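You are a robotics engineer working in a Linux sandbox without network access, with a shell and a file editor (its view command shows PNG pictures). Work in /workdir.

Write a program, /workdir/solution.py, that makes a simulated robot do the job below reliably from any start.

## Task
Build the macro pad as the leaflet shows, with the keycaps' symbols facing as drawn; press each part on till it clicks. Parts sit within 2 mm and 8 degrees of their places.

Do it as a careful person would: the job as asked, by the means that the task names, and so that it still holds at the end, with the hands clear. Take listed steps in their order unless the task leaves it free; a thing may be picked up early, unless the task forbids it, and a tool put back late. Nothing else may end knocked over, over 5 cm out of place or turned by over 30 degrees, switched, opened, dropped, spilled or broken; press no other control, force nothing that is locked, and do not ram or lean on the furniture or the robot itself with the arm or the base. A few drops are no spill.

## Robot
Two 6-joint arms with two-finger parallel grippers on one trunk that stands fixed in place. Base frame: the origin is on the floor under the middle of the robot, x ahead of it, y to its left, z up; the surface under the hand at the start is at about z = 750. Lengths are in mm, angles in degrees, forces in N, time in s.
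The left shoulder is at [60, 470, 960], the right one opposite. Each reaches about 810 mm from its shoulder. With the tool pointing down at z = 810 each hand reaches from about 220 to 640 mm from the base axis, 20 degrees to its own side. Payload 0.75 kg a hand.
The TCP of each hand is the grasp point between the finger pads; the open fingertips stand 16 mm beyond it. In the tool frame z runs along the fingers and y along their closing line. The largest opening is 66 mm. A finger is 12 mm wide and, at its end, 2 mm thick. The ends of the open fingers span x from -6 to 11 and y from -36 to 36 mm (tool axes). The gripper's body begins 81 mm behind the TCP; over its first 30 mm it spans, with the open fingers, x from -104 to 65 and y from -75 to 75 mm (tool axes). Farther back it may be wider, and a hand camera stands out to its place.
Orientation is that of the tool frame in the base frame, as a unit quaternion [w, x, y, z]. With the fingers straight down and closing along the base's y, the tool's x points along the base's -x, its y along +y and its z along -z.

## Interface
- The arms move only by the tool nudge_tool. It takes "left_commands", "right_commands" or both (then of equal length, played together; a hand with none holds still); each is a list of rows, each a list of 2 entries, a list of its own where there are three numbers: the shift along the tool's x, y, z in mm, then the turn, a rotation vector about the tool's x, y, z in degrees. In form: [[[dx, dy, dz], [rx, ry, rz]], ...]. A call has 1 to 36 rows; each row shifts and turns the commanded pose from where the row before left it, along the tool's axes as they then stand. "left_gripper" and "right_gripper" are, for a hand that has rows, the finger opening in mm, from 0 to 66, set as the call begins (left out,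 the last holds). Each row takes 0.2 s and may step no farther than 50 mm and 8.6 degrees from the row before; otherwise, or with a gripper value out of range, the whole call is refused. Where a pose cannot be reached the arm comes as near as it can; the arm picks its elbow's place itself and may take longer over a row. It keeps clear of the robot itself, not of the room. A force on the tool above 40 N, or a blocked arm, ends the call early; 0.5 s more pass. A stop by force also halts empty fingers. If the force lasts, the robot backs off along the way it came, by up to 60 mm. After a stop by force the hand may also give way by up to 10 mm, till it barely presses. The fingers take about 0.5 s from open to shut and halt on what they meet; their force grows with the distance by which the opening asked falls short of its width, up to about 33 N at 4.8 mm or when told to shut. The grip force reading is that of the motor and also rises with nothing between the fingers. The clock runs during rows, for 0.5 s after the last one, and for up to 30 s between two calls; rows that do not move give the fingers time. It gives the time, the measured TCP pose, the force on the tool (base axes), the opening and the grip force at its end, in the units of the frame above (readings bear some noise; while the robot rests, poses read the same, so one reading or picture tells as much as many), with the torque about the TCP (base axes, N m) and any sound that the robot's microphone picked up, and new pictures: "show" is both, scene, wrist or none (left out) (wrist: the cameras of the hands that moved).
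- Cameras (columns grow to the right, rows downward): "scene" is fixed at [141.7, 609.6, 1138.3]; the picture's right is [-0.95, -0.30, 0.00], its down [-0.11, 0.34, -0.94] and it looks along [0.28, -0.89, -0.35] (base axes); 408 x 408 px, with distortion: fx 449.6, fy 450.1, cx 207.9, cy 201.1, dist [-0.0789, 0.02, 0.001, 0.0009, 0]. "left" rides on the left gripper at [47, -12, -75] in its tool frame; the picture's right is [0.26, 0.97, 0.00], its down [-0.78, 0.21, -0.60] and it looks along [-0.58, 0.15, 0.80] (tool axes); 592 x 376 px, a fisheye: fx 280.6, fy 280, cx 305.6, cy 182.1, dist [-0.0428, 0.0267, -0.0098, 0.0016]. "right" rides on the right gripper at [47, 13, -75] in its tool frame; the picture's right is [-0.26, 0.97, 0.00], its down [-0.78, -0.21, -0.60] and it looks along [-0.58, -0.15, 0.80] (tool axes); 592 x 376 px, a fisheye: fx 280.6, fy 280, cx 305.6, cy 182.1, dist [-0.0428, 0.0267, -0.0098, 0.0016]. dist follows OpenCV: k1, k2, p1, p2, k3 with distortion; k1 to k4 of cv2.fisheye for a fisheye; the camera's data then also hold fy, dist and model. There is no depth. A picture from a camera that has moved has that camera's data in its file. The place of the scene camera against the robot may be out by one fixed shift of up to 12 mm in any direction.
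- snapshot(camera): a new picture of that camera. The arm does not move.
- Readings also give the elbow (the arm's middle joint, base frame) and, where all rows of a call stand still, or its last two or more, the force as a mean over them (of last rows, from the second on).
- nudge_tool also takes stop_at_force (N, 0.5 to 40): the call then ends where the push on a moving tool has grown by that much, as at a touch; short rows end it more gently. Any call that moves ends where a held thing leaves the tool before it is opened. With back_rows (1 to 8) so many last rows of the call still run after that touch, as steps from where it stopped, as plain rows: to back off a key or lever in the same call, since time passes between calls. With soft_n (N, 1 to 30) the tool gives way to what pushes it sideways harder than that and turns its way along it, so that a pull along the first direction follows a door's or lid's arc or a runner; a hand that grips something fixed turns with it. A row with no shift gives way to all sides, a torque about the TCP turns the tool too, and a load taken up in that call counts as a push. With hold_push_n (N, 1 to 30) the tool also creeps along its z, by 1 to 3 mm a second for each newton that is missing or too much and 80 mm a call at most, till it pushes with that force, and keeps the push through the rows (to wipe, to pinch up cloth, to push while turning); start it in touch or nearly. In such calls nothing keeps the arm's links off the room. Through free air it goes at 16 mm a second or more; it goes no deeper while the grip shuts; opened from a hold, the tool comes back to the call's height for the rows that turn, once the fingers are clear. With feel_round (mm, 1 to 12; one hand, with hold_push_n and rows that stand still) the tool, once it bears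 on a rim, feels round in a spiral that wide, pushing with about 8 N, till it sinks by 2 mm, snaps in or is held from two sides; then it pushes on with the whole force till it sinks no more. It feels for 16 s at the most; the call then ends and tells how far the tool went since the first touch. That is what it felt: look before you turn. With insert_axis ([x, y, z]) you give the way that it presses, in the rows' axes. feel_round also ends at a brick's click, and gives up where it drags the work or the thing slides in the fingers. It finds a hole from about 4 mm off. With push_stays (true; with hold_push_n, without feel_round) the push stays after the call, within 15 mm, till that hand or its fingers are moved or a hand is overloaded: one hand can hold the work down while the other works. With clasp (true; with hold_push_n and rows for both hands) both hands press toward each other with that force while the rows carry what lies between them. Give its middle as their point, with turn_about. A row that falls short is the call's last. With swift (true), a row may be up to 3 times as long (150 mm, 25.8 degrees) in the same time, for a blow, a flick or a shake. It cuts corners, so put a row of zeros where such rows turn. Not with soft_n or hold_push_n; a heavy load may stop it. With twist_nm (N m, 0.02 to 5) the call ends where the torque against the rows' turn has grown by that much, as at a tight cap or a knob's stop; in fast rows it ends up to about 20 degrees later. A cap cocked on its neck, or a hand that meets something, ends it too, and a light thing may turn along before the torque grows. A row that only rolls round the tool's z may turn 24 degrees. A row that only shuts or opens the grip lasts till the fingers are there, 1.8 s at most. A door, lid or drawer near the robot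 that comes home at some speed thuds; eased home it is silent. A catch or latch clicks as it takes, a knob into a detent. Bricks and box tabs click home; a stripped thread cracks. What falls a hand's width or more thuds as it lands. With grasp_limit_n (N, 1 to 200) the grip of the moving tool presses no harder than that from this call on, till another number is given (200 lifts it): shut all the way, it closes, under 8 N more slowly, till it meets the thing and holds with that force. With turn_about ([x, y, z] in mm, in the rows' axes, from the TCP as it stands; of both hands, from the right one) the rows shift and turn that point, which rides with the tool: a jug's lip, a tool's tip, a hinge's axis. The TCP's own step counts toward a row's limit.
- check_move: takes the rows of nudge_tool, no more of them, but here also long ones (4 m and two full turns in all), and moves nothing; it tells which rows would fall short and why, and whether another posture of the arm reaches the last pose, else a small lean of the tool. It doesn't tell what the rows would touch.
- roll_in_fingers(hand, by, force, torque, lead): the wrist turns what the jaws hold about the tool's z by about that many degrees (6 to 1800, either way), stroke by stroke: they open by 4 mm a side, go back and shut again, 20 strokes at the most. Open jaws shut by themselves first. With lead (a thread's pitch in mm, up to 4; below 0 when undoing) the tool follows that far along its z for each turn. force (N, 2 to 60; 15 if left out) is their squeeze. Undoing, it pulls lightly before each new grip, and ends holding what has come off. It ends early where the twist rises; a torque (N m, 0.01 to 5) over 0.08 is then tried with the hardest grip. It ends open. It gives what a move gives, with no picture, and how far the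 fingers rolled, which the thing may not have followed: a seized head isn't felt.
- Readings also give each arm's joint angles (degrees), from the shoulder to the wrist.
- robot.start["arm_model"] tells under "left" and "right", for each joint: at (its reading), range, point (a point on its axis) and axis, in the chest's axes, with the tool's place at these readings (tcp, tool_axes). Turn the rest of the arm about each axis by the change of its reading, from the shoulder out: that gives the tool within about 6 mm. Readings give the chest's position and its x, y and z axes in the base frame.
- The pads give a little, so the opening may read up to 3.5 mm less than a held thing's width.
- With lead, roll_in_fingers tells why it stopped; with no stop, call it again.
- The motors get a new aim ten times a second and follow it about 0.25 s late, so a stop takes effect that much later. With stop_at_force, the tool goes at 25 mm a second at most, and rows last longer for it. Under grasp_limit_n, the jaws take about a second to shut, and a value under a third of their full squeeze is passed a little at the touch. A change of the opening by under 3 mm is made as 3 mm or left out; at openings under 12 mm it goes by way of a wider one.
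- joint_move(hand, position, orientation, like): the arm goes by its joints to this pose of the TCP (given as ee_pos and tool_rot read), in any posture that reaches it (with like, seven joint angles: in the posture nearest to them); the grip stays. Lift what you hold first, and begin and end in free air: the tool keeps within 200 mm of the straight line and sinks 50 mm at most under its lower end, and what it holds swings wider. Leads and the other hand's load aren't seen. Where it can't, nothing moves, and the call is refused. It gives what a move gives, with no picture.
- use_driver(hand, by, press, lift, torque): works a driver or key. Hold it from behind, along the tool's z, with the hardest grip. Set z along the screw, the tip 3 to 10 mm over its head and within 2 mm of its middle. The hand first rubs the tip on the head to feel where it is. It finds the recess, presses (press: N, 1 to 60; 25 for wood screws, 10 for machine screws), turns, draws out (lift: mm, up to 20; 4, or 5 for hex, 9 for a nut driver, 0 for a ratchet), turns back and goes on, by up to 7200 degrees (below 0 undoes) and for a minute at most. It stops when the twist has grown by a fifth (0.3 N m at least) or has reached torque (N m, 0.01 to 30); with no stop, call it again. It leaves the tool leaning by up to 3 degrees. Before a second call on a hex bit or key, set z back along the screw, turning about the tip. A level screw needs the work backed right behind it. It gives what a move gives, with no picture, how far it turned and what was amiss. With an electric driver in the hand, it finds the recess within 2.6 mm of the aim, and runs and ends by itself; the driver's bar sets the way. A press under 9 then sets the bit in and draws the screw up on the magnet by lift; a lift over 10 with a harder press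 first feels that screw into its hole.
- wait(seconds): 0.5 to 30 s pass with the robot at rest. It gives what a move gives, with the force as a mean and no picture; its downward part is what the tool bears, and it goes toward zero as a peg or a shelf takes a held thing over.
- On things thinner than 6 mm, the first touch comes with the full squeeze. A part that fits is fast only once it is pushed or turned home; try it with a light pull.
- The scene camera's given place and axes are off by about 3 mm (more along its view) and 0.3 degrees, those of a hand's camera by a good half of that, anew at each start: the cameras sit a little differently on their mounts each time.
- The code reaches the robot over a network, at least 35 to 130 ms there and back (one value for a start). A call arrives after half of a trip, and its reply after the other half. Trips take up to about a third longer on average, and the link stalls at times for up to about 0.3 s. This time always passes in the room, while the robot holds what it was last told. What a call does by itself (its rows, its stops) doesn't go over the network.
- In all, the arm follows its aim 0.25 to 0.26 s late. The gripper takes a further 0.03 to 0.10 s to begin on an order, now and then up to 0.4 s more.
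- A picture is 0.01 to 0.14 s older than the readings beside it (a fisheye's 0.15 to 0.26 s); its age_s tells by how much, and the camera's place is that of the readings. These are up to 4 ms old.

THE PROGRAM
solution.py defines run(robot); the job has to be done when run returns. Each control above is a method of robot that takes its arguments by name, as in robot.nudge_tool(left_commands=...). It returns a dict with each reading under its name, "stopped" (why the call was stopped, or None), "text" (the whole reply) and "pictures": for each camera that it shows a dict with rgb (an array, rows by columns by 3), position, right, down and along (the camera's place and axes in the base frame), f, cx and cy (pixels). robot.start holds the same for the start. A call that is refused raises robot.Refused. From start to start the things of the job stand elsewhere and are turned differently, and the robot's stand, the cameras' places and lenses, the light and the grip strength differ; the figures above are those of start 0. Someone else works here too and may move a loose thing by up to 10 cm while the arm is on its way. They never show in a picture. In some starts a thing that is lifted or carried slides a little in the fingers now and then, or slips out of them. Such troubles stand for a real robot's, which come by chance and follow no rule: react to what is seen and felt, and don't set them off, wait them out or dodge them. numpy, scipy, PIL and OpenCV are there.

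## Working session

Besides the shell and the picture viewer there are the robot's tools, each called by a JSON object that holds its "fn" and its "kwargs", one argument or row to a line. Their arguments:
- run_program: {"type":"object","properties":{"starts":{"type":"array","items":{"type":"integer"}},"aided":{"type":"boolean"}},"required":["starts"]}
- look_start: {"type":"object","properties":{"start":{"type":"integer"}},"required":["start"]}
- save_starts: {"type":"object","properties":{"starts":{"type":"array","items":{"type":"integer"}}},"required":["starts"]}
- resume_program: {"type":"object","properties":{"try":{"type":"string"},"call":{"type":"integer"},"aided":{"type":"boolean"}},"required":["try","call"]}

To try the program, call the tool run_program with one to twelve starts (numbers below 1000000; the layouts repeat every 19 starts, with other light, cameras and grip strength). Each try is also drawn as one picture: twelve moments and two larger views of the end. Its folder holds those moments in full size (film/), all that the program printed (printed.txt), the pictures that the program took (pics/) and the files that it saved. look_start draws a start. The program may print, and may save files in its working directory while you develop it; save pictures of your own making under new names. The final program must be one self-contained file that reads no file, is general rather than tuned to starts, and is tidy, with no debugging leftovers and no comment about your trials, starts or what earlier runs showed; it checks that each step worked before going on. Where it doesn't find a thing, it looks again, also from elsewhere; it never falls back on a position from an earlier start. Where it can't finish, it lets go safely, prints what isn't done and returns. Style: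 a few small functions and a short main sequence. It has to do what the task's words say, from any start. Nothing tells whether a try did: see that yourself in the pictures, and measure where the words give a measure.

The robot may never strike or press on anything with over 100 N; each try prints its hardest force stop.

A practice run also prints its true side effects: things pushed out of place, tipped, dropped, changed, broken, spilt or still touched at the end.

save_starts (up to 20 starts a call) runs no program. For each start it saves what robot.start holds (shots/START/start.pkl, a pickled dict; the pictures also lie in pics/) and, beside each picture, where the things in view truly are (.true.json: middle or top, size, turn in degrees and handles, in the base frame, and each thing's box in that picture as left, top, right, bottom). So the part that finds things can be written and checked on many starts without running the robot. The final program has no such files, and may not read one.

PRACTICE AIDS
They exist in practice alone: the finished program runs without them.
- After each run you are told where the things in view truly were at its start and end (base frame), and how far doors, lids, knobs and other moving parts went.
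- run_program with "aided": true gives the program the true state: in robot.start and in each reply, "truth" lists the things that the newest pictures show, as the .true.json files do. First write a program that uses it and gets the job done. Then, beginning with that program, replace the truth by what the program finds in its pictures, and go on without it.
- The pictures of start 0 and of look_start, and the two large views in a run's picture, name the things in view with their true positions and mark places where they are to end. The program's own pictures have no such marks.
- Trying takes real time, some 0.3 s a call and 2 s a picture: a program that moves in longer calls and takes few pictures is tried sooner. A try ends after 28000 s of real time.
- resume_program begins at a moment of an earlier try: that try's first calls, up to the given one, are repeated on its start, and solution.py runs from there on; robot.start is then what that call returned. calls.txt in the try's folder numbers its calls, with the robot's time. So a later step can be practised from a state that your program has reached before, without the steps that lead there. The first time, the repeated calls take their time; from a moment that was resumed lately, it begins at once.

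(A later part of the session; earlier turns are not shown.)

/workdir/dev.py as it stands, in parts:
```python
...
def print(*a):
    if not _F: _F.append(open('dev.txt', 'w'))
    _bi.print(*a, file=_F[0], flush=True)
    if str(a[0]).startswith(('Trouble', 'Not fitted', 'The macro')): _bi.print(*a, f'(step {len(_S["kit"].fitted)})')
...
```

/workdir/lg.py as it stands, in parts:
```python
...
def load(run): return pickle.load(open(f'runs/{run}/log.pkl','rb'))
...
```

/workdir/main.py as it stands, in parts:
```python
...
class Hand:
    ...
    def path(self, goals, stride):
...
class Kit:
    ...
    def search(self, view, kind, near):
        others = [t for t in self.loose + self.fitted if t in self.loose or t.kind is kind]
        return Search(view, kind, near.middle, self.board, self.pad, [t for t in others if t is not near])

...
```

{"fn": "run_program", "kwargs": {
  "starts": [200,201,202,203,204,205,206,207,208,209,210,211]
}}

```text
start 200: the program ran to its end; ended at 2193 s after 1136 calls; force stops 0; side effects: none; picture: runs/048_start200/film.png
truly, at the start (base frame, mm): key switch middle [585.0, 175.0, 768.0], turned -90.0 degrees; key switch middle [585.0, 140.0, 768.0], turned -90.0 degrees; key switch middle [585.0, 105.0, 768.0], turned -90.0 degrees; key switch middle [585.0, 70.0, 768.0], turned -90.0 degrees; key switch middle [525.0, 175.0, 768.0], turned -90.0 degrees; key switch middle [525.0, 140.0, 768.0], turned -90.0 degrees; key switch middle [525.0, 105.0, 768.0], turned -90.0 degrees; key switch middle [525.0, 70.0, 768.0], turned -90.0 degrees; red keycap middle [537.0, -251.0, 764.0], turned -90.0 degrees; orange keycap middle [597.0, -153.0, 764.0], turned -90.0 degrees; yellow keycap middle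 [477.0, -202.0, 764.0], turned -90.0 degrees; green keycap middle [597.0, -251.0, 764.0], turned -90.0 degrees; teal keycap middle [597.0, -202.0, 764.0], turned -90.0 degrees; blue keycap middle [477.0, -153.0, 764.0], turned -90.0 degrees; purple keycap middle [537.0, -202.0, 764.0], turned -90.0 degrees; white keycap middle [537.0, -153.0, 764.0], turned -90.0 degrees
truly, at the end (base frame, mm): key switch middle [543.0, 14.0, 777.0], turned -87.0 degrees; key switch middle [544.0, -24.0, 777.0], turned -87.0 degrees; key switch middle [647.0, 175.0, 758.0], turned -103.0 degrees; key switch middle [501.0, -7.0, 777.0], turned -87.0 degrees; key switch middle [544.0, -5.0, 777.0], turned -176.0 degrees; key switch middle [545.0, -43.0, 777.0], turned -87.0 degrees; key switch middle [500.0, 12.0, 777.0], turned -87.0 degrees; key switch middle [502.0, -26.0, 777.0], turned -87.0 degrees; red keycap middle [538.0, -252.0, 764.0], turned -89.0 degrees; orange keycap middle [596.0, -154.0, 764.0], turned -89.0 degrees; yellow keycap middle [476.0, -204.0, 764.0], turned -90.0 degrees; green keycap middle [598.0, -252.0, 764.0], turned -89.0 degrees; teal keycap middle [597.0, -203.0, 764.0], turned -89.0 degrees; blue keycap middle [475.0, -155.0, 764.0], turned -90.0 degrees; purple keycap middle [537.0, -204.0, 764.0], turned -89.0 degrees; white keycap middle [536.0, -155.0, 764.0], turned -90.0 degrees
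Trouble: the switch did not click
Trouble: a move was stopped (stopped in row 5 (left hand): the held thing left the tool; the commanded pose is now the measured one)
Trouble: a move was stopped (stopped in row 2 (left hand): the held thing left the tool; the commanded pose is now the measured one)
Trouble: the switch was not found
Trouble: the switch was not found
Trouble: the switch was not found
Trouble: the switch was not found
Trouble: the switch was not found
Trouble: the switch was not found
Trouble: the switch was not found
Trouble: the switch was not found
Trouble: the switch was not found
Not fitted: switch, green keycap, yellow keycap, orange keycap, red keycap, white keycap, purple keycap, blue keycap, teal keycap, display, small knob, large knob.

start 201: the program ran to its end; ended at 1265 s after 1056 calls; force stops 0; side effects: none; picture: runs/048_start201/film.png
truly, at the start (base frame, mm): key switch middle [435.0, 125.0, 768.0], turned -90.0 degrees; key switch middle [435.0, 90.0, 768.0], turned -90.0 degrees; key switch middle [435.0, 55.0, 768.0], turned -90.0 degrees; key switch middle [435.0, 20.0, 768.0], turned -90.0 degrees; key switch middle [375.0, 125.0, 768.0], turned -90.0 degrees; key switch middle [375.0, 90.0, 768.0], turned -90.0 degrees; key switch middle [375.0, 55.0, 768.0], turned -90.0 degrees; key switch middle [375.0, 20.0, 768.0], turned -90.0 degrees; red keycap middle [387.0, -301.0, 764.0], turned -90.0 degrees; orange keycap middle [447.0, -203.0, 764.0], turned -90.0 degrees; yellow keycap middle [327.0, -252.0, 764.0], turned -90.0 degrees; green keycap middle [447.0, -301.0, 764.0], turned -90.0 degrees; teal keycap middle [447.0, -252.0, 764.0], turned -90.0 degrees; blue keycap middle [327.0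, -203.0, 764.0], turned -90.0 degrees; purple keycap middle [387.0, -252.0, 764.0], turned -90.0 degrees; white keycap middle [387.0, -203.0, 764.0], turned -90.0 degrees
truly, at the end (base frame, mm): key switch middle [394.0, -80.0, 777.0], turned -89.0 degrees; key switch middle [350.0, -43.0, 777.0], turned -88.0 degrees; key switch middle [351.0, -81.0, 777.0], turned -88.0 degrees; key switch middle [395.0, -99.0, 777.0], turned -88.0 degrees; key switch middle [351.0, -62.0, 777.0], turned -89.0 degrees; key switch middle [352.0, -100.0, 777.0], turned -88.0 degrees; red keycap middle [393.0, -42.0, 787.0], turned -89.0 degrees; orange keycap middle [394.0, -61.0, 787.0], turned -89.0 degrees; yellow keycap middle [394.0, -80.0, 787.0], turned -92.0 degrees; green keycap middle [395.0, -99.0, 787.0], turned -89.0 degrees; teal keycap middle [350.0, -43.0, 787.0], turned -88.0 degrees; blue keycap middle [351.0, -62.0, 787.0], turned -89.0 degrees; purple keycap middle [351.0, -81.0, 787.0], turned -88.0 degrees; white keycap middle [352.0, -100.0, 787.0], turned -91.0 degrees; large knob middle [361.0, -142.0, 786.0], turned -92.0 degrees; small knob middle [412.0, -140.0, 786.0], turned -96.0 degrees
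The macro pad is built.

start 202: the program ran to its end; ended at 1422 s after 1195 calls; force stops 0; side effects: none; picture: runs/048_start202/film.png
truly, at the start (base frame, mm): key switch middle [485.0, 226.0, 768.0], turned -90.0 degrees; key switch middle [485.0, 191.0, 768.0], turned -90.0 degrees; key switch middle [485.0, 156.0, 768.0], turned -90.0 degrees; key switch middle [485.0, 121.0, 768.0], turned -90.0 degrees; key switch middle [425.0, 226.0, 768.0], turned -90.0 degrees; key switch middle [425.0, 191.0, 768.0], turned -90.0 degrees; key switch middle [425.0, 156.0, 768.0], turned -90.0 degrees; key switch middle [425.0, 121.0, 768.0], turned -90.0 degrees; red keycap middle [437.0, -201.0, 764.0], turned -90.0 degrees; orange keycap middle [497.0, -103.0, 764.0], turned -90.0 degrees; yellow keycap middle [377.0, -152.0, 764.0], turned -90.0 degrees; green keycap middle [497.0, -201.0, 764.0], turned -90.0 degrees; teal keycap middle [497.0, -152.0, 764.0], turned -90.0 degrees; blue keycap middle [377.0, -103.0, 764.0], turned -90.0 degrees; purple keycap middle [437.0, -152.0, 764.0], turned -90.0 degrees; white keycap middle [437.0, -103.0, 764.0], turned -90.0 degrees
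truly, at the end (base frame, mm): key switch middle [447.0, 1.0, 777.0], turned -87.0 degrees; key switch middle [404.0, -1.0, 777.0], turned -88.0 degrees; red keycap middle [445.0, 58.0, 787.0], turned -89.0 degrees; orange keycap middle [445.0, 39.0, 787.0], turned -90.0 degrees; yellow keycap middle [446.0, 20.0, 787.0], turned -89.0 degrees; green keycap middle [447.0, 1.0, 787.0], turned -89.0 degrees; teal keycap middle [402.0, 56.0, 787.0], turned -89.0 degrees; blue keycap middle [402.0, 37.0, 787.0], turned -89.0 degrees; purple keycap middle [403.0, 18.0, 787.0], turned -88.0 degrees; white keycap middle [404.0, -1.0, 787.0], turned -90.0 degrees; large knob middle [414.0, -42.0, 786.0], turned -81.0 degrees; small knob middle [465.0, -40.0, 786.0], turned -88.0 degrees; small display middle [482.0, 31.0, 779.0], turned -86.0 degrees; microfibre cloth middle [432.0, 498.0, 753.0], its own corners [[329.0, 605.0, 753.0], [323.0, 401.0, 753.0], [529.0, 394.0, 753.0], [535.0, 599.0, 754.0]], 100% lying open; grey felt coaster middle [630.0, 430.0, 752.0], turned -90.0 degrees; grey project board middle [426.0, 10.0, 761.0], turned -90.0 degrees
Trouble: a move was stopped (stopped in row 6 (left hand): the held thing left the tool; the commanded pose is now the measured one)
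The macro pad is built.

start 203: the program ran to its end; ended at 1382 s after 1158 calls; force stops 0; side effects: none; picture: runs/048_start203/film.png
truly, at the start (base frame, mm): key switch middle [585.0, 126.0, 768.0], turned -90.0 degrees; key switch middle [585.0, 91.0, 768.0], turned -90.0 degrees; key switch middle [585.0, 56.0, 768.0], turned -90.0 degrees; key switch middle [585.0, 21.0, 768.0], turned -90.0 degrees; key switch middle [525.0, 126.0, 768.0], turned -90.0 degrees; key switch middle [525.0, 91.0, 768.0], turned -90.0 degrees; key switch middle [525.0, 56.0, 768.0], turned -90.0 degrees; key switch middle [525.0, 21.0, 768.0], turned -90.0 degrees; red keycap middle [537.0, -301.0, 764.0], turned -90.0 degrees; orange keycap middle [597.0, -203.0, 764.0], turned -90.0 degrees; yellow keycap middle [477.0, -252.0, 764.0], turned -90.0 degrees; green keycap middle [597.0, -301.0, 764.0], turned -90.0 degrees; teal keycap middle [597.0, -252.0, 764.0], turned -90.0 degrees; blue keycap middle [477.0, -203.0, 764.0], turned -90.0 degrees; purple keycap middle [537.0, -252.0, 764.0], turned -90.0 degrees; white keycap middle [537.0, -203.0, 764.0], turned -90.0 degrees
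truly, at the end (base frame, mm): key switch middle [531.0, -39.0, 777.0], turned -89.0 degrees; key switch middle [532.0, -77.0, 777.0], turned -89.0 degrees; key switch middle [488.0, -40.0, 777.0], turned -88.0 degrees; key switch middle [489.0, -78.0, 777.0], turned -88.0 degrees; key switch middle [531.0, -58.0, 777.0], turned -88.0 degrees; key switch middle [532.0, -96.0, 777.0], turned -88.0 degrees; key switch middle [488.0, -59.0, 777.0], turned -88.0 degrees; key switch middle [489.0, -97.0, 777.0], turned -88.0 degrees; red keycap middle [531.0, -39.0, 787.0], turned -89.0 degrees; orange keycap middle [531.0, -58.0, 787.0], turned -91.0 degrees; yellow keycap middle [532.0, -77.0, 787.0], turned -89.0 degrees; green keycap middle [532.0, -96.0, 787.0], turned -89.0 degrees; teal keycap middle [488.0, -40.0, 787.0], turned -91.0 degrees; blue keycap middle [488.0, -59.0, 787.0], turned -90.0 degrees; purple keycap middle [489.0, -78.0, 787.0], turned -89.0 degrees; white keycap middle [489.0, -97.0, 787.0], turned -88.0 degrees
Trouble: the white keycap did not click
The macro pad is built.

start 204: the program ran to its end; ended at 1927 s after 1356 calls; force stops 0; side effects: none; picture: runs/048_start204/film.png
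truly, at the start (base frame, mm): key switch middle [435.0, 125.0, 768.0], turned -90.0 degrees; key switch middle [435.0, 90.0, 768.0], turned -90.0 degrees; key switch middle [435.0, 55.0, 768.0], turned -90.0 degrees; key switch middle [435.0, 20.0, 768.0], turned -90.0 degrees; key switch middle [375.0, 125.0, 768.0], turned -90.0 degrees; key switch middle [375.0, 90.0, 768.0], turned -90.0 degrees; key switch middle [375.0, 55.0, 768.0], turned -90.0 degrees; key switch middle [375.0, 20.0, 768.0], turned -90.0 degrees; red keycap middle [387.0, -301.0, 764.0], turned -90.0 degrees; orange keycap middle [447.0, -203.0, 764.0], turned -90.0 degrees; yellow keycap middle [327.0, -252.0, 764.0], turned -90.0 degrees; green keycap middle [447.0, -301.0, 764.0], turned -90.0 degrees; teal keycap middle [447.0, -252.0, 764.0], turned -90.0 degrees; blue keycap middle [327.0, -203.0, 764.0], turned -90.0 degrees; purple keycap middle [387.0, -252.0, 764.0], turned -90.0 degrees; white keycap middle [387.0, -203.0, 764.0], turned -90.0 degrees
truly, at the end (base frame, mm): key switch middle [397.0, -80.0, 777.0], turned 91.0 degrees; key switch middle [353.0, -43.0, 777.0], turned -89.0 degrees; key switch middle [354.0, -81.0, 777.0], turned -89.0 degrees; key switch middle [397.0, -99.0, 777.0], turned -89.0 degrees; key switch middle [354.0, -62.0, 777.0], turned -90.0 degrees; key switch middle [354.0, -100.0, 777.0], turned -89.0 degrees; red keycap middle [396.0, -42.0, 787.0], turned -90.0 degrees; orange keycap middle [397.0, -61.0, 787.0], turned -90.0 degrees; yellow keycap middle [397.0, -80.0, 787.0], turned -90.0 degrees; green keycap middle [397.0, -99.0, 787.0], turned -90.0 degrees; teal keycap middle [353.0, -43.0, 787.0], turned -90.0 degrees; blue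 keycap middle [354.0, -62.0, 787.0], turned -91.0 degrees; purple keycap middle [354.0, -81.0, 787.0], turned -90.0 degrees; white keycap middle [354.0, -100.0, 787.0], turned -90.0 degrees; large knob middle [363.0, -142.0, 786.0], turned -89.0 degrees; small knob middle [414.0, -141.0, 786.0], turned -78.0 degrees
Trouble: a move was stopped (stopped in row 7 (left hand): the held thing left the tool; the commanded pose is now the measured one)
Trouble: a move was stopped (stopped in row 7 (right hand): the held thing left the tool; the commanded pose is now the measured one)
Trouble: a move was stopped (stopped in row 6 (left hand): the held thing left the tool; the commanded pose is now the measured one)
Trouble: a move was stopped (stopped in row 5 (right hand): the held thing left the tool; the commanded pose is now the measured one)
Trouble: a move was stopped (stopped in row 5 (left hand): the held thing left the tool; the commanded pose is now the measured one)
The macro pad is built.

start 205: the program ran to its end; ended at 2014 s after 1589 calls; force stops 0; side effects: none; picture: runs/048_start205/film.png
truly, at the start (base frame, mm): key switch middle [535.0, 226.0, 768.0], turned -90.0 degrees; key switch middle [535.0, 191.0, 768.0], turned -90.0 degrees; key switch middle [535.0, 156.0, 768.0], turned -90.0 degrees; key switch middle [535.0, 121.0, 768.0], turned -90.0 degrees; key switch middle [475.0, 226.0, 768.0], turned -90.0 degrees; key switch middle [475.0, 191.0, 768.0], turned -90.0 degrees; key switch middle [475.0, 156.0, 768.0], turned -90.0 degrees; key switch middle [475.0, 121.0, 768.0], turned -90.0 degrees; red keycap middle [487.0, -201.0, 764.0], turned -90.0 degrees; orange keycap middle [547.0, -103.0, 764.0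], turned -90.0 degrees; yellow keycap middle [427.0, -152.0, 764.0], turned -90.0 degrees; green keycap middle [547.0, -201.0, 764.0], turned -90.0 degrees; teal keycap middle [547.0, -152.0, 764.0], turned -90.0 degrees; blue keycap middle [427.0, -103.0, 764.0], turned -90.0 degrees; purple keycap middle [487.0, -152.0, 764.0], turned -90.0 degrees; white keycap middle [487.0, -103.0, 764.0], turned -90.0 degrees
truly, at the end (base frame, mm): key switch middle [487.0, 58.0, 777.0], turned -90.0 degrees; key switch middle [487.0, 19.0, 777.0], turned -90.0 degrees; key switch middle [444.0, 58.0, 777.0], turned -90.0 degrees; key switch middle [487.0, 39.0, 777.0], turned 89.0 degrees; key switch middle [487.0, 0.0, 777.0], turned -90.0 degrees; key switch middle [444.0, 38.0, 777.0], turned -90.0 degrees; key switch middle [444.0, 0.0, 777.0], turned -90.0 degrees; red keycap middle [487.0, 58.0, 787.0], turned -90.0 degrees; orange keycap middle [487.0, 39.0, 787.0], turned -91.0 degrees; yellow keycap middle [487.0, 19.0, 787.0], turned -90.0 degrees; green keycap middle [487.0, 0.0, 787.0], turned -91.0 degrees; teal keycap middle [444.0, 58.0, 787.0], turned -91.0 degrees; blue keycap middle [444.0, 38.0, 787.0], turned -91.0 degrees; purple keycap middle [444.0, 19.0, 787.0], turned -90.0 degrees; white keycap middle [444.0, 0.0, 787.0], turned -89.0 degrees; large knob middle [452.0, -41.0, 786.0], turned -90.0 degrees
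Trouble: the switch has slipped out
Trouble: the switch was not gripped
The macro pad is built.

start 206: the program ran to its end; ended at 1246 s after 996 calls; force stops 0; side effects: none; picture: runs/048_start206/film.png
truly, at the start (base frame, mm): key switch middle [435.0, 276.0, 768.0], turned -90.0 degrees; key switch middle [435.0, 241.0, 768.0], turned -90.0 degrees; key switch middle [435.0, 206.0, 768.0], turned -90.0 degrees; key switch middle [435.0, 171.0, 768.0], turned -90.0 degrees; key switch middle [375.0, 276.0, 768.0], turned -90.0 degrees; key switch middle [375.0, 241.0, 768.0], turned -90.0 degrees; key switch middle [375.0, 206.0, 768.0], turned -90.0 degrees; key switch middle [375.0, 171.0, 768.0], turned -90.0 degrees; red keycap middle [387.0, -151.0, 764.0], turned -90.0 degrees; orange keycap middle [447.0, -53.0, 764.0], turned -90.0 degrees; yellow keycap middle [327.0, -102.0, 764.0], turned -90.0 degrees; green keycap middle [447.0, -151.0, 764.0], turned -90.0 degrees; teal keycap middle [447.0, -102.0, 764.0], turned -90.0 degrees; blue keycap middle [327.0, -53.0, 764.0], turned -90.0 degrees; purple keycap middle [387.0, -102.0, 764.0], turned -90.0 degrees; white keycap middle [387.0, -53.0, 764.0], turned -90.0 degrees
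truly, at the end (base frame, mm): key switch middle [389.0, 47.0, 777.0], turned -90.0 degrees; key switch middle [346.0, 47.0, 777.0], turned -90.0 degrees; red keycap middle [389.0, 105.0, 787.0], turned -91.0 degrees; orange keycap middle [389.0, 86.0, 787.0], turned -89.0 degrees; yellow keycap middle [389.0, 66.0, 787.0], turned -89.0 degrees; green keycap middle [389.0, 47.0, 787.0], turned -91.0 degrees; teal keycap middle [346.0, 105.0, 787.0], turned -91.0 degrees; blue keycap middle [346.0, 85.0, 787.0], turned -90.0 degrees; purple keycap middle [346.0, 66.0, 787.0], turned -91.0 degrees; white keycap middle [346.0, 47.0, 787.0], turned -91.0 degrees; large knob middle [354.0, 6.0, 786.0], turned -89.0 degrees; small knob middle [405.0, 6.0, 786.0], turned -90.0 degrees; small display middle [425.0, 76.0, 779.0], turned -89.0 degrees; grey project board middle [367.0, 55.0, 761.0], turned -90.0 degrees; macro pad case middle [383.0, 53.0, 774.0], turned -90.0 degrees; leaflet middle [634.0, 47.0, 883.0], turned -83.0 degrees
The macro pad is built.

start 207: the program ran to its end; ended at 1417 s after 1187 calls; force stops 0; side effects: none; picture: runs/048_start207/film.png
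truly, at the start (base frame, mm): key switch middle [485.0, 175.0, 768.0], turned -90.0 degrees; key switch middle [485.0, 140.0, 768.0], turned -90.0 degrees; key switch middle [485.0, 105.0, 768.0], turned -90.0 degrees; key switch middle [485.0, 70.0, 768.0], turned -90.0 degrees; key switch middle [425.0, 175.0, 768.0], turned -90.0 degrees; key switch middle [425.0, 140.0, 768.0], turned -90.0 degrees; key switch middle [425.0, 105.0, 768.0], turned -90.0 degrees; key switch middle [425.0, 70.0, 768.0], turned -90.0 degrees; red keycap middle [437.0, -251.0, 764.0], turned -90.0 degrees; orange keycap middle [497.0, -153.0, 764.0], turned -90.0 degrees; yellow keycap middle [377.0, -202.0, 764.0], turned -90.0 degrees; green keycap middle [497.0, -251.0, 764.0], turned -90.0 degrees; teal keycap middle [497.0, -202.0, 764.0], turned -90.0 degrees; blue keycap middle [377.0, -153.0, 764.0], turned -90.0 degrees; purple keycap middle [437.0, -202.0, 764.0], turned -90.0 degrees; white keycap middle [437.0, -153.0, 764.0], turned -90.0 degrees
truly, at the end (base frame, mm): key switch middle [449.0, 8.0, 777.0], turned -89.0 degrees; key switch middle [406.0, 7.0, 777.0], turned 1.0 degrees; key switch middle [450.0, -49.0, 777.0], turned -89.0 degrees; key switch middle [407.0, -50.0, 777.0], turned -90.0 degrees; red keycap middle [449.0, 8.0, 787.0], turned -92.0 degrees; orange keycap middle [449.0, -11.0, 787.0], turned -91.0 degrees; yellow keycap middle [449.0, -30.0, 787.0], turned -90.0 degrees; green keycap middle [450.0, -49.0, 787.0], turned -90.0 degrees; teal keycap middle [406.0, 7.0, 787.0], turned -90.0 degrees; blue keycap middle [406.0, -12.0, 787.0], turned -90.0 degrees; purple keycap middle [406.0, -31.0, 787.0], turned -90.0 degrees; white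 keycap middle [407.0, -50.0, 787.0], turned -90.0 degrees; large knob middle [416.0, -92.0, 786.0], turned -92.0 degrees; small knob middle [467.0, -91.0, 786.0], turned -90.0 degrees; small display middle [485.0, -20.0, 779.0], turned -88.0 degrees; microfibre cloth middle [432.0, 448.0, 753.0], its own corners [[329.0, 555.0, 753.0], [323.0, 351.0, 753.0], [529.0, 344.0, 753.0], [535.0, 549.0, 754.0]], 100% lying open
Trouble: a move was stopped (stopped in row 6 (left hand): the held thing left the tool; the commanded pose is now the measured one)
Trouble: the display did not click
The macro pad is built.

start 208: the program ran to its end; ended at 2139 s after 1705 calls; force stops 0; side effects: none; picture: runs/048_start208/film.png
truly, at the start (base frame, mm): key switch middle [385.0, 175.0, 768.0], turned -90.0 degrees; key switch middle [385.0, 140.0, 768.0], turned -90.0 degrees; key switch middle [385.0, 105.0, 768.0], turned -90.0 degrees; key switch middle [385.0, 70.0, 768.0], turned -90.0 degrees; key switch middle [325.0, 175.0, 768.0], turned -90.0 degrees; key switch middle [325.0, 140.0, 768.0], turned -90.0 degrees; key switch middle [325.0, 105.0, 768.0], turned -90.0 degrees; key switch middle [325.0, 70.0, 768.0], turned -90.0 degrees; red keycap middle [337.0, -251.0, 764.0], turned -90.0 degrees; orange keycap middle [397.0, -153.0, 764.0], turned -90.0 degrees; yellow keycap middle [277.0, -202.0, 764.0], turned -90.0 degrees; green keycap middle [397.0, -251.0, 764.0], turned -90.0 degrees; teal keycap middle [397.0, -202.0, 764.0], turned -90.0 degrees; blue keycap middle [277.0, -153.0, 764.0], turned -90.0 degrees; purple keycap middle [337.0, -202.0, 764.0], turned -90.0 degrees; white keycap middle [337.0, -153.0, 764.0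], turned -90.0 degrees
truly, at the end (base frame, mm): key switch middle [344.0, 5.0, 777.0], turned -86.0 degrees; key switch middle [301.0, 2.0, 777.0], turned -85.0 degrees; key switch middle [305.0, -36.0, 777.0], turned -85.0 degrees; key switch middle [349.0, -51.0, 777.0], turned -84.0 degrees; key switch middle [303.0, -17.0, 777.0], turned -85.0 degrees; key switch middle [306.0, -55.0, 777.0], turned -85.0 degrees; red keycap middle [344.0, 5.0, 787.0], turned -87.0 degrees; orange keycap middle [346.0, -13.0, 787.0], turned -86.0 degrees; yellow keycap middle [347.0, -32.0, 787.0], turned -86.0 degrees; green keycap middle [349.0, -51.0, 787.0], turned -85.0 degrees; teal keycap middle [301.0, 2.0, 787.0], turned -85.0 degrees; blue keycap middle [303.0, -17.0, 787.0], turned -85.0 degrees; purple keycap middle [305.0, -36.0, 787.0], turned -84.0 degrees; white keycap middle [306.0, -55.0, 787.0], turned -85.0 degrees; large knob middle [261.0, 165.0, 766.0], turned -90.0 degrees; small knob middle [261.0, 110.0, 766.0], turned -90.0 degrees
Trouble: the purple keycap did not click
Trouble: the blue keycap is not where it was
Trouble: the teal keycap did not click
Trouble: the display did not click
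Trouble: the display did not click
Trouble: the display did not click
Trouble: the display is out of reach
Trouble: the display is out of reach
Trouble: the display is out of reach
Trouble: the display is out of reach
Trouble: the display is out of reach
Trouble: the display is out of reach
Not fitted: display, small knob, large knob.

start 209: the program ran to its end; ended at 1419 s after 1217 calls; force stops 0; side effects: none; picture: runs/048_start209/film.png
truly, at the start (base frame, mm): key switch middle [435.0, 125.0, 768.0], turned -90.0 degrees; key switch middle [435.0, 90.0, 768.0], turned -90.0 degrees; key switch middle [435.0, 55.0, 768.0], turned -90.0 degrees; key switch middle [435.0, 20.0, 768.0], turned -90.0 degrees; key switch middle [375.0, 125.0, 768.0], turned -90.0 degrees; key switch middle [375.0, 90.0, 768.0], turned -90.0 degrees; key switch middle [375.0, 55.0, 768.0], turned -90.0 degrees; key switch middle [375.0, 20.0, 768.0], turned -90.0 degrees; red keycap middle [387.0, -301.0, 764.0], turned -90.0 degrees; orange keycap middle [447.0, -203.0, 764.0], turned -90.0 degrees; yellow keycap middle [327.0, -252.0, 764.0], turned -90.0 degrees; green keycap middle [447.0, -301.0, 764.0], turned -90.0 degrees; teal keycap middle [447.0, -252.0, 764.0], turned -90.0 degrees; blue keycap middle [327.0, -203.0, 764.0], turned -90.0 degrees; purple keycap middle [387.0, -252.0, 764.0], turned -90.0 degrees; white keycap middle [387.0, -203.0, 764.0], turned -90.0 degrees
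truly, at the end (base frame, mm): key switch middle [400.0, -94.0, 777.0], turned -90.0 degrees; key switch middle [357.0, -94.0, 777.0], turned -89.0 degrees; red keycap middle [400.0, -37.0, 787.0], turned -91.0 degrees; orange keycap middle [400.0, -56.0, 787.0], turned -91.0 degrees; yellow keycap middle [400.0, -75.0, 787.0], turned -91.0 degrees; green keycap middle [400.0, -94.0, 787.0], turned -90.0 degrees; teal keycap middle [357.0, -37.0, 787.0], turned -88.0 degrees; blue keycap middle [357.0, -56.0, 787.0], turned -90.0 degrees; purple keycap middle [357.0, -75.0, 787.0], turned -90.0 degrees; white keycap middle [357.0, -94.0, 787.0], turned -91.0 degrees; large knob middle [365.0, -136.0, 786.0], turned -111.0 degrees; small knob middle [416.0, -136.0, 786.0], turned -91.0 degrees; small display middle [436.0, -65.0, 779.0], turned -89.0 degrees; microfibre cloth middle [382.0, 398.0, 753.0], its own corners [[279.0, 505.0, 753.0], [273.0, 301.0, 753.0], [479.0, 294.0, 753.0], [485.0, 499.0, 754.0]], 100% lying open; macro pad case middle [394.0, -89.0, 774.0], turned -90.0 degrees; grey project board middle [376.0, -89.0, 761.0], turned -90.0 degrees
Trouble: the orange keycap is not where it was
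Trouble: a move was stopped (stopped in row 7 (right hand): the held thing left the tool; the commanded pose is now the measured one)
The macro pad is built.

start 210: the program ran to its end; ended at 1797 s after 1389 calls; force stops 0; side effects: none; picture: runs/048_start210/film.png
truly, at the start (base frame, mm): key switch middle [585.0, 176.0, 768.0], turned -90.0 degrees; key switch middle [585.0, 141.0, 768.0], turned -90.0 degrees; key switch middle [585.0, 106.0, 768.0], turned -90.0 degrees; key switch middle [585.0, 71.0, 768.0], turned -90.0 degrees; key switch middle [525.0, 176.0, 768.0], turned -90.0 degrees; key switch middle [525.0, 141.0, 768.0], turned -90.0 degrees; key switch middle [525.0, 106.0, 768.0], turned -90.0 degrees; key switch middle [525.0, 71.0, 768.0], turned -90.0 degrees; red keycap middle [537.0, -251.0, 764.0], turned -90.0 degrees; orange keycap middle [597.0, -153.0, 764.0], turned -90.0 degrees; yellow keycap middle [477.0, -202.0, 764.0], turned -90.0 degrees; green keycap middle [597.0, -251.0, 764.0], turned -90.0 degrees; teal keycap middle [597.0, -202.0, 764.0], turned -90.0 degrees; blue keycap middle [477.0, -153.0, 764.0], turned -90.0 degrees; purple keycap middle [537.0, -202.0, 764.0], turned -90.0 degrees; white keycap middle [537.0, -153.0, 764.0], turned -90.0 degrees
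truly, at the end (base frame, mm): key switch middle [542.0, 8.0, 777.0], turned -92.0 degrees; key switch middle [541.0, -30.0, 777.0], turned -92.0 degrees; key switch middle [499.0, 9.0, 777.0], turned -91.0 degrees; key switch middle [498.0, -29.0, 777.0], turned -92.0 degrees; key switch middle [541.0, -11.0, 777.0], turned -92.0 degrees; key switch middle [540.0, -49.0, 777.0], turned -92.0 degrees; key switch middle [498.0, -10.0, 777.0], turned -92.0 degrees; key switch middle [497.0, -48.0, 777.0], turned -91.0 degrees; red keycap middle [542.0, 8.0, 787.0], turned -92.0 degrees; orange keycap middle [541.0, -11.0, 787.0], turned -93.0 degrees; yellow keycap middle [541.0, -30.0, 787.0], turned -93.0 degrees; green keycap middle [540.0, -49.0, 787.0], turned -92.0 degrees; teal keycap middle [499.0, 9.0, 787.0], turned -94.0 degrees; blue keycap middle [498.0, -10.0, 787.0], turned -93.0 degrees; purple keycap middle [498.0, -29.0, 787.0], turned -92.0 degrees; white keycap middle [497.0, -48.0, 787.0], turned -93.0 degrees
Trouble: a rail of the board was missed
Trouble: something is in the way of the hand
Trouble: a move was stopped (stopped in row 8 (left hand): the held thing left the tool; the commanded pose is now the measured one)
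Trouble: a move was stopped (stopped in row 6 (left hand): the held thing left the tool; the commanded pose is now the measured one)
The macro pad is built.

start 211: the program ran to its end; ended at 1338 s after 1155 calls; force stops 0; side effects: none; picture: runs/048_start211/film.png
truly, at the start (base frame, mm): key switch middle [535.0, 125.0, 768.0], turned -90.0 degrees; key switch middle [535.0, 90.0, 768.0], turned -90.0 degrees; key switch middle [535.0, 55.0, 768.0], turned -90.0 degrees; key switch middle [535.0, 20.0, 768.0], turned -90.0 degrees; key switch middle [475.0, 125.0, 768.0], turned -90.0 degrees; key switch middle [475.0, 90.0, 768.0], turned -90.0 degrees; key switch middle [475.0, 55.0, 768.0], turned -90.0 degrees; key switch middle [475.0, 20.0, 768.0], turned -90.0 degrees; red keycap middle [487.0, -301.0, 764.0], turned -90.0 degrees; orange keycap middle [547.0, -203.0, 764.0], turned -90.0 degrees; yellow keycap middle [427.0, -252.0, 764.0], turned -90.0 degrees; green keycap middle [547.0, -301.0, 764.0], turned -90.0 degrees; teal keycap middle [547.0, -252.0, 764.0], turned -90.0 degrees; blue keycap middle [427.0, -203.0, 764.0], turned -90.0 degrees; purple keycap middle [487.0, -252.0, 764.0], turned -90.0 degrees; white keycap middle [487.0, -203.0, 764.0], turned -90.0 degrees
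truly, at the end (base frame, mm): key switch middle [496.0, -40.0, 777.0], turned -90.0 degrees; key switch middle [495.0, -79.0, 777.0], turned -90.0 degrees; key switch middle [453.0, -40.0, 777.0], turned -90.0 degrees; key switch middle [495.0, -59.0, 777.0], turned -90.0 degrees; key switch middle [495.0, -98.0, 777.0], turned -90.0 degrees; key switch middle [452.0, -97.0, 777.0], turned -91.0 degrees; red keycap middle [496.0, -40.0, 787.0], turned -91.0 degrees; orange keycap middle [495.0, -59.0, 787.0], turned -91.0 degrees; yellow keycap middle [495.0, -79.0, 787.0], turned -91.0 degrees; green keycap middle [495.0, -98.0, 787.0], turned -88.0 degrees; teal keycap middle [453.0, -40.0, 787.0], turned -91.0 degrees; blue keycap middle [452.0, -59.0, 787.0], turned -90.0 degrees; purple keycap middle [452.0, -78.0, 787.0], turned -90.0 degrees; white keycap middle [452.0, -97.0, 787.0], turned -92.0 degrees; large knob middle [460.0, -139.0, 786.0], turned -88.0 degrees; small knob middle [511.0, -140.0, 786.0], turned -93.0 degrees
The macro pad is built.
```

```bash
cd /workdir; ls runs/048_start208 runs/048_start208/film; ls runs/048_start208/pics | wc -l; ls runs/048_start208/pics | tail -5; head -3 runs/048_start208/calls.txt | cut -c1-300; grep -n "feel_round" runs/048_start208/calls.txt | cut -c1-260 | tail -8
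```

```text
runs/048_start208:
calls.txt
film
film.png
pics
printed.txt
solution.py

runs/048_start208/film:
00_0s.png
01_55s.png
02_129s.png
03_200s.png
04_307s.png
05_465s.png
06_706s.png
07_874s.png
08_1086s.png
09_1335s.png
10_1841s.png
11_2139s.png
550
992_right.png
997_right.json
997_right.png
999_right.json
999_right.png
1 4.6 s nudge_tool
2 9.4 s nudge_tool
3 10.2 s nudge_tool
```

View /workdir/runs/048_start208/film.png

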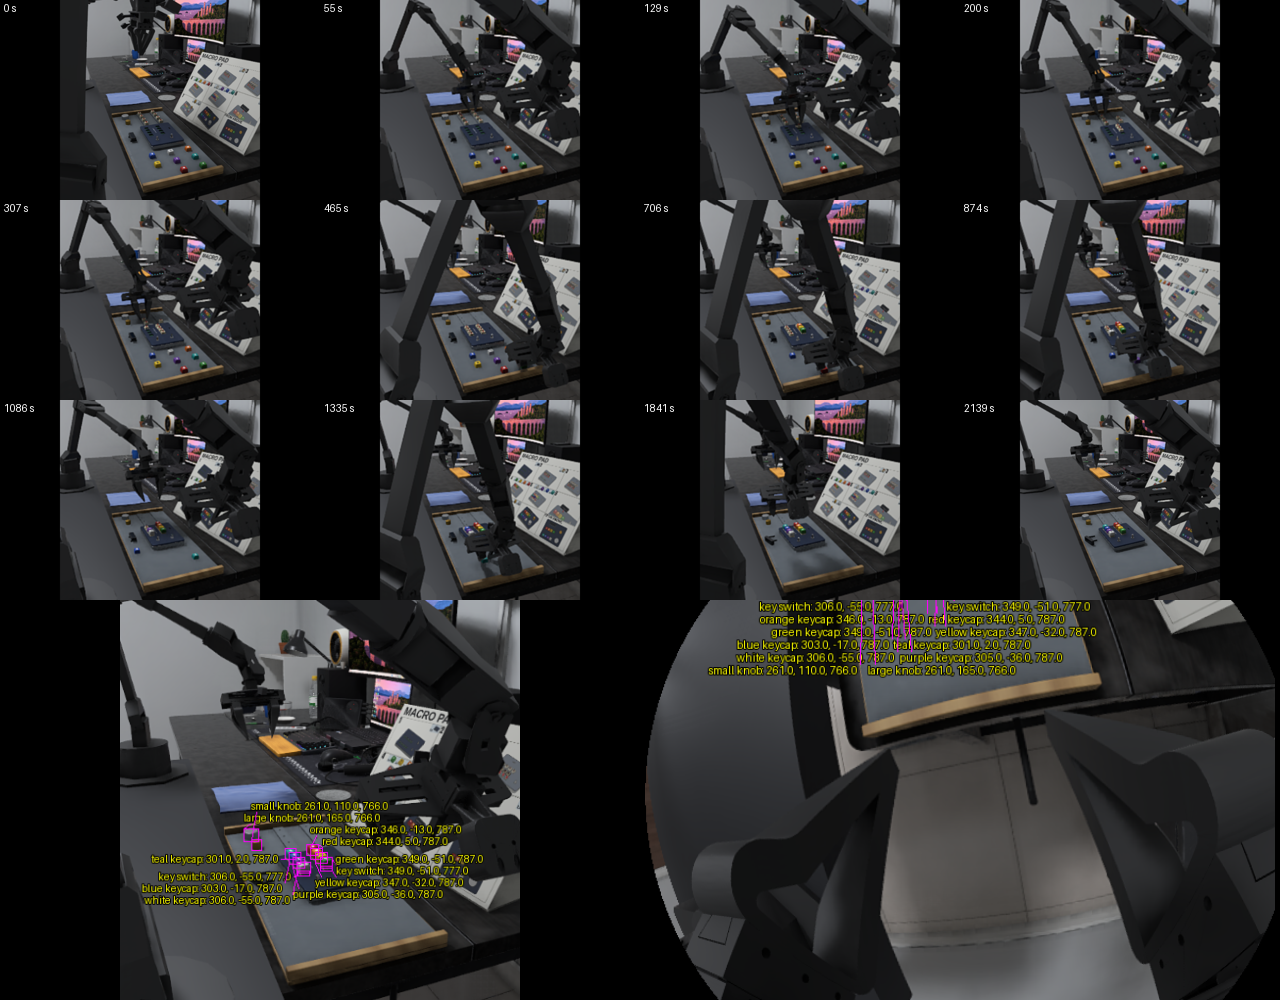

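View /workdir/runs/048_start200/film.png

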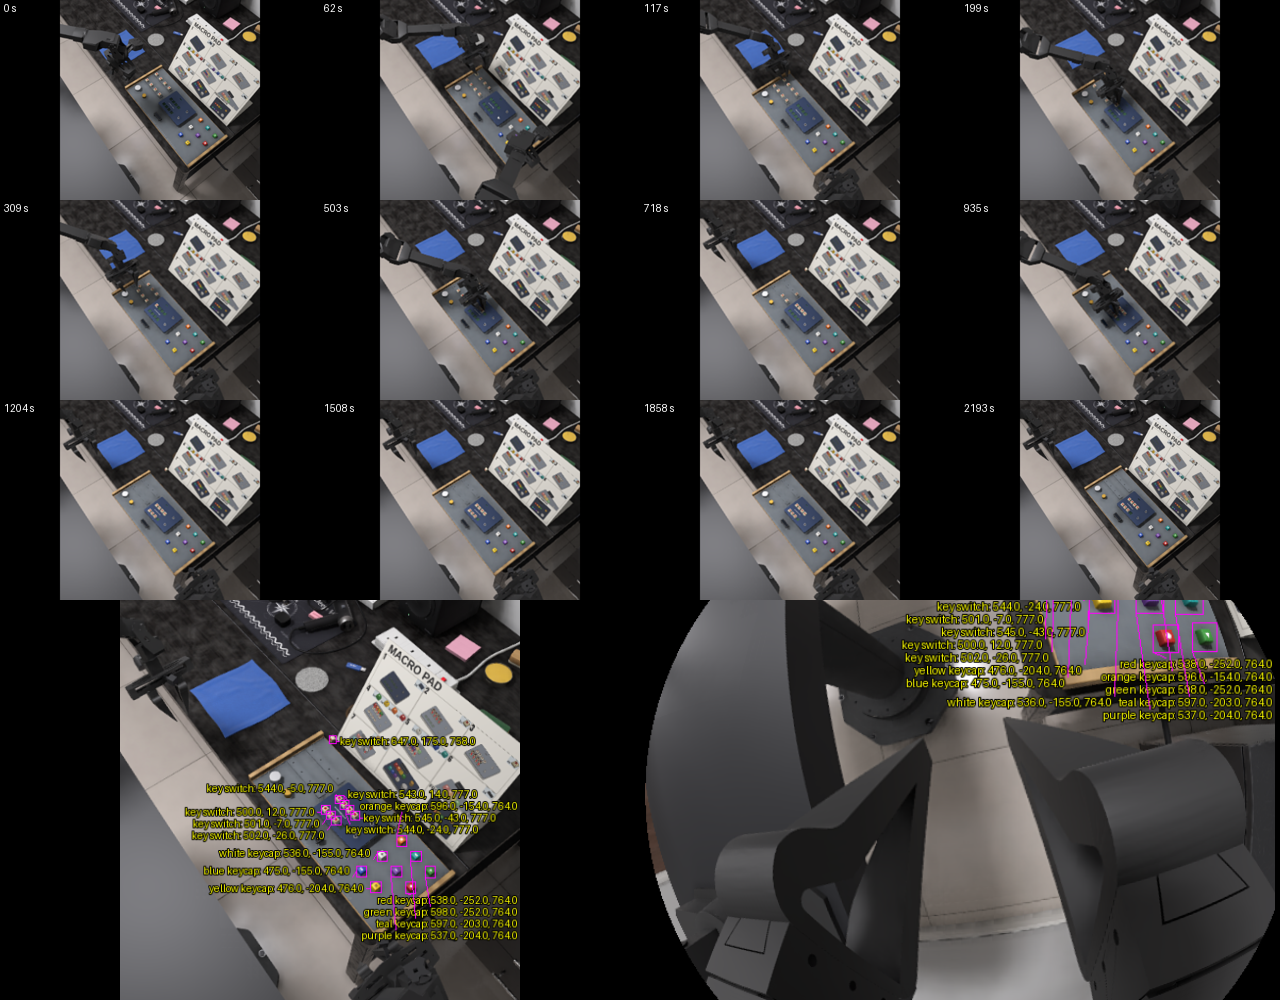

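```bash
cd /workdir; cat > pv.py <<'EOF'
import sys,glob,cv2,json,numpy as np,re
def files(run): 
    fs=glob.glob(f'runs/{run}/pics/*.png'); return sorted(fs,key=lambda f:int(re.search(r'/(\d+)_',f[5:][f[5:].index('/pics'):]).group(1)))
def num(f): return int(f.split('/')[-1].split('_')[0])
if __name__=='__main__':
    run,a,b=sys.argv[1],int(sys.argv[2]),int(sys.argv[3]); mode=sys.argv[4] if len(sys.argv)>4 else 'tip'; step=int(sys.argv[5]) if len(sys.argv)>5 else 1
    ims=[]
    for f in [f for f in files(run) if a<=num(f)<=b and 'scene' not in f][::step]:
        im=cv2.imread(f); im=(255*(im/255.)**.7).astype(np.uint8)
        if mode=='tip': im=cv2.resize(im[70:230,220:390],None,fx=1.4,fy=1.4,interpolation=cv2.INTER_CUBIC)
        elif mode=='big': im=cv2.resize(im[80:220,235:375],None,fx=2.6,fy=2.6,interpolation=cv2.INTER_CUBIC)
        elif mode=='full': im=cv2.resize(im,None,fx=.62,fy=.62,interpolation=cv2.INTER_AREA)
        else: im=cv2.resize(im,None,fx=1.2,fy=1.2)
        im=im[::-1,::-1].copy(); cv2.putText(im,f.split('/')[-1][:-4],(3,14),0,.45,(0,255,255),1); ims.append(im)
    n={'tip':6,'big':4,'full':4}.get(mode,2)
    while len(ims)%n: ims.append(ims[0]*0)
    cv2.imwrite('v/m.png',np.vstack([np.hstack(ims[i:i+n]) for i in range(0,len(ims),n)])); print(len(ims))
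EOF
cat runs/048_start208/pics/999_right.json; python - <<'EOF'
import sys; sys.path.insert(0,'/workdir')
from pv import *
T={}
for l in open('/workdir/runs/048_start208/calls.txt'):
    p=l.split(); T[int(p[0])]=p[1]
for f in files('048_start208')[-260:]:
    d=json.load(open(f[:-3]+'json'))
    print(f.split('/')[-1][:-4],np.round(d['position']).astype(int).tolist(),end='; ')
EOF
grep -c . runs/048_start208/calls.txt; grep -v nudge_tool runs/048_start208/calls.txt | tail -60 | tr '\n' ';'
```

```text
{"position": [313.0, -29.2, 901.3], "right": [0.988, -0.1123, -0.1065], "down": [-0.0917, -0.9791, 0.1814], "along": [-0.1246, -0.1694, -0.9776], "f": 280.6, "cx": 305.6, "cy": 182.1, "fy": 280.0, "dist": [-0.0428, 0.0267, -0.0098, 0.0016], "model": "fisheye", "age_s": 0.208}076_left [366, 16, 892]; 087_left [346, 180, 936]; 089_left [344, 178, 895]; 111_left [343, 179, 874]; 116_left [367, 0, 940]; 118_left [368, -3, 912]; 129_left [366, -2, 891]; 139_left [401, 142, 932]; 141_left [401, 142, 894]; 155_left [402, 146, 875]; 160_left [364, -20, 940]; 162_left [365, -23, 911]; 169_left [366, -20, 892]; 178_left [341, 143, 935]; 180_left [342, 141, 894]; 195_left [342, 144, 875]; 199_left [366, -40, 941]; 201_left [368, -42, 912]; 215_left [367, -40, 891]; 224_left [402, 107, 934]; 227_left [402, 107, 897]; 251_left [402, 109, 875]; 256_left [321, 17, 941]; 258_left [324, 15, 912]; 274_left [324, 16, 891]; 283_left [343, 108, 933]; 285_left [344, 107, 894]; 305_left [343, 108, 874]; 309_left [326, -3, 940]; 311_left [327, -5, 910]; 325_left [325, -4, 891]; 334_left [403, 74, 932]; 336_left [403, 71, 896]; 348_left [402, 74, 875]; 351_left [402, 74, 875]; 357_left [325, -21, 940]; 359_left [330, -27, 908]; 374_left [328, -28, 892]; 382_left [341, 73, 933]; 384_left [342, 72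, 896]; 391_left [342, 76, 876]; 395_left [327, -39, 943]; 397_left [328, -41, 913]; 418_left [325, -40, 892]; 428_right [403, -251, 930]; 430_right [406, -246, 873]; 456_right [403, -247, 861]; 472_right [405, -247, 863]; 476_right [356, -46, 931]; 479_right [358, -44, 908]; 493_right [356, -46, 890]; 502_right [356, -45, 890]; 511_right [285, -201, 931]; 513_right [285, -199, 880]; 538_right [282, -196, 862]; 547_right [283, -194, 864]; 567_right [282, -197, 864]; 572_right [356, -30, 933]; 574_right [357, -28, 906]; 588_right [357, -27, 888]; 597_right [404, -150, 924]; 599_right [406, -150, 879]; 615_right [402, -149, 860]; 624_right [400, -148, 860]; 629_right [358, -8, 935]; 631_right [358, -6, 910]; 637_right [356, -8, 888]; 645_right [345, -247, 928]; 647_right [342, -246, 879]; 672_right [341, -248, 863]; 693_right [343, -243, 864]; 706_right [342, -246, 864]; 710_right [357, 7, 934]; 712_right [358, 9, 907]; 728_right [358, 10, 889]; 737_right [344, -149, 929]; 739_right [343, -150, 878]; 756_right [342, -149, 861]; 781_right [337, -146, 861]; 804_right [338, -145, 861]; 814_right [309, -50, 934]; 816_right [312, -47, 908]; 830_right [314, -45, 890]; 838_right [344, -198, 928]; 840_right [344, -197, 878]; 865_right [340, -199, 861]; 873_right [342, -196, 863]; 877_right [314, -25, 931]; 879_right [316, -22, 908]; 900_right [316, -23, 890]; 905_right [318, -25, 886]; 911_right [331, -188, 922]; 913_right [328, -185, 871]; 940_right [328, -181, 924]; 943_right [333, -187, 926]; 945_right [332, -187, 869]; 971_right [332, -184, 862]; 992_right [334, -186, 863]; 997_right [311, -30, 925]; 999_right [313, -29, 901]; 1007_right [316, -27, 890]; 1028_right [315, -26, 891]; 1036_right [285, -150, 930]; 1038_right [411, -158, 1052]; 1040_right [351, -101, 981]; 1042_right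 [291, -191, 972]; 1044_right [380, -197, 977]; 1048_left [346, 17, 985]; 1050_left [304, 114, 979]; 1052_left [385, 120, 984]; 1055_right [280, -102, 932]; 1060_left [258, -106, 942]; 1062_left [260, -109, 887]; 1070_left [259, -106, 867]; 1075_left [326, -2, 933]; 1077_left [328, -4, 922]; 1095_left [326, -3, 897]; 1104_right [404, -198, 931]; 1106_right [405, -196, 876]; 1127_right [404, -197, 860]; 1131_right [403, -197, 860]; 1135_right [313, 12, 932]; 1137_right [316, 11, 906]; 1159_right [316, 9, 888]; 1163_right [309, 12, 880]; 1169_right [307, -175, 924]; 1171_right [305, -179, 871]; 1194_right [305, -175, 927]; 1197_right [313, -186, 930]; 1199_right [312, -184, 873]; 1222_right [312, -182, 862]; 1247_right [311, -181, 862]; 1266_right [314, -181, 863]; 1288_right [313, 6, 922]; 1290_right [306, 6, 901]; 1296_right [308, 7, 892]; 1305_right [309, 8, 891]; 1313_right [250, -27, 925]; 1315_right [249, -24, 888]; 1321_right [253, -17, 867]; 1340_right [252, -16, 866]; 1345_right [384, -25, 933]; 1347_right [385, -15, 902]; 1365_right [386, -13, 886]; 1369_right [383, -18, 881]; 1374_right [384, -16, 922]; 1376_right [383, -17, 893]; 1395_right [388, -14, 884]; 1400_right [384, -22, 881]; 1405_right [384, -21, 922]; 1407_right [386, -20, 892]; 1415_right [391, -16, 886]; 1420_right [391, -15, 885]; 1424_right [391, -15, 881]; 1432_right [245, -31, 917]; 1434_right [246, -34, 874]; 1463_right [274, -30, 926]; 1478_right [410, -152, 1044]; 1480_right [348, -104, 973]; 1482_right [301, -203, 968]; 1484_right [387, -199, 971]; 1487_left [337, 13, 980]; 1489_left [286, 102, 979]; 1491_left [366, 116, 980]; 1494_right [388, -257, 971]; 1496_right [309, -264, 971]; 1498_right [276, -90, 968]; 1500_right [421, -95, 967]; 1502_right [340, -159, 964]; 1505_left [365, 175, 982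]; 1507_left [287, 168, 979]; 1509_left [286, -17, 983]; 1511_left [422, 14, 986]; 1514_left [328, 69, 974]; 1517_right [320, -245, 934]; 1519_right [277, -38, 926]; 1534_right [413, -154, 1045]; 1536_right [353, -104, 973]; 1538_right [301, -202, 966]; 1540_right [387, -199, 971]; 1543_left [330, 12, 981]; 1545_left [287, 102, 979]; 1547_left [369, 116, 983]; 1550_right [390, -254, 971]; 1552_right [310, -263, 972]; 1554_right [277, -88, 968]; 1556_right [424, -95, 966]; 1558_right [340, -160, 963]; 1562_left [364, 175, 982]; 1564_left [287, 168, 978]; 1566_left [288, -17, 985]; 1568_left [425, 15, 985]; 1570_left [329, 71, 974]; 1573_right [279, -34, 926]; 1588_right [412, -154, 1048]; 1590_right [355, -103, 975]; 1592_right [300, -202, 966]; 1594_right [387, -198, 970]; 1597_left [330, 12, 981]; 1599_left [288, 102, 980]; 1601_left [367, 117, 982]; 1604_right [388, -256, 970]; 1606_right [308, -264, 970]; 1608_right [278, -87, 968]; 1611_right [423, -94, 965]; 1613_right [338, -160, 962]; 1616_left [362, 176, 982]; 1618_left [286, 169, 978]; 1620_left [287, -16, 985]; 1622_left [424, 14, 984]; 1624_left [328, 72, 975]; 1627_right [277, -39, 925]; 1629_right [338, -242, 927]; 1631_right [375, -249, 929]; 1634_left [365, 177, 940]; 1637_right [390, -118, 924]; 1652_right [414, -155, 1047]; 1654_right [355, -105, 974]; 1656_right [301, -202, 965]; 1658_right [385, -198, 969]; 1661_left [330, 14, 981]; 1664_left [288, 102, 982]; 1666_left [370, 116, 983]; 1669_right [391, -256, 970]; 1671_right [307, -264, 971]; 1673_right [276, -91, 967]; 1675_right [423, -96, 966]; 1677_right [341, -160, 960]; 1680_left [362, 174, 982]; 1682_left [286, 168, 979]; 1684_left [288, -17, 984]; 1686_left [426, 15, 985]; 1688_left [329, 71, 974]; 1691_right [309, -244, 933]; 1693_right [278,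 -40, 926]; 1695_right [337, -244, 927]; 1697_right [380, -248, 932]; 1700_left [361, 178, 940]; 1715_right [413, -154, 1046]; 1717_right [355, -104, 974]; 1719_right [301, -201, 965]; 1721_right [385, -197, 969]; 1725_left [332, 12, 978]; 1727_left [287, 104, 977]; 1729_left [368, 117, 983]; 1732_right [388, -258, 972]; 1734_right [308, -266, 971]; 1736_right [277, -90, 968]; 1738_right [424, -95, 968]; 1740_right [338, -161, 963]; 1743_left [364, 177, 982]; 1745_left [288, 170, 978]; 1747_left [288, -15, 984]; 1749_left [424, 15, 985]; 1751_left [330, 72, 975]; 1754_right [317, -247, 935]; 1756_right [279, -40, 928]; 1758_right [335, -245, 928]; 1761_left [365, 177, 939]; 1764_right [380, -247, 929]; 1705
1452 1686.6 s check_move;1453 1686.7 s check_move;1454 1686.7 s check_move;1455 1686.8 s check_move;1457 1690.1 s check_move;1458 1690.2 s check_move;1459 1690.3 s check_move;1460 1690.4 s check_move;1461 1690.5 s check_move;1462 1690.5 s check_move;1463 1690.6 s check_move;1464 1690.7 s check_move;1505 1790.1 s check_move;1506 1790.2 s check_move;1507 1790.3 s check_move;1508 1790.3 s check_move;1510 1793.7 s check_move;1511 1793.8 s check_move;1512 1793.8 s check_move;1513 1793.9 s check_move;1514 1794.0 s check_move;1515 1794.1 s check_move;1516 1794.2 s check_move;1517 1794.3 s check_move;1568 1908.0 s check_move;1569 1908.1 s check_move;1570 1908.2 s check_move;1571 1908.3 s check_move;1573 1911.2 s check_move;1574 1911.3 s check_move;1575 1911.4 s check_move;1576 1911.5 s check_move;1577 1911.7 s check_move;1578 1911.8 s check_move;1579 1911.9 s check_move;1580 1912.0 s check_move;1631 2022.5 s check_move;1632 2022.6 s check_move;1633 2022.7 s check_move;1634 2022.8 s check_move;1635 2022.8 s check_move;1636 2022.9 s check_move;1637 2023.0 s check_move;1638 2023.1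 s check_move;1639 2023.2 s check_move;1640 2023.3 s check_move;1641 2023.4 s check_move;1642 2023.5 s check_move;1693 2136.0 s check_move;1694 2136.1 s check_move;1695 2136.1 s check_move;1696 2136.2 s check_move;1698 2138.3 s check_move;1699 2138.4 s check_move;1700 2138.5 s check_move;1701 2138.6 s check_move;1702 2138.7 s check_move;1703 2138.8 s check_move;1704 2138.8 s check_move;1705 2138.9 s check_move;
```

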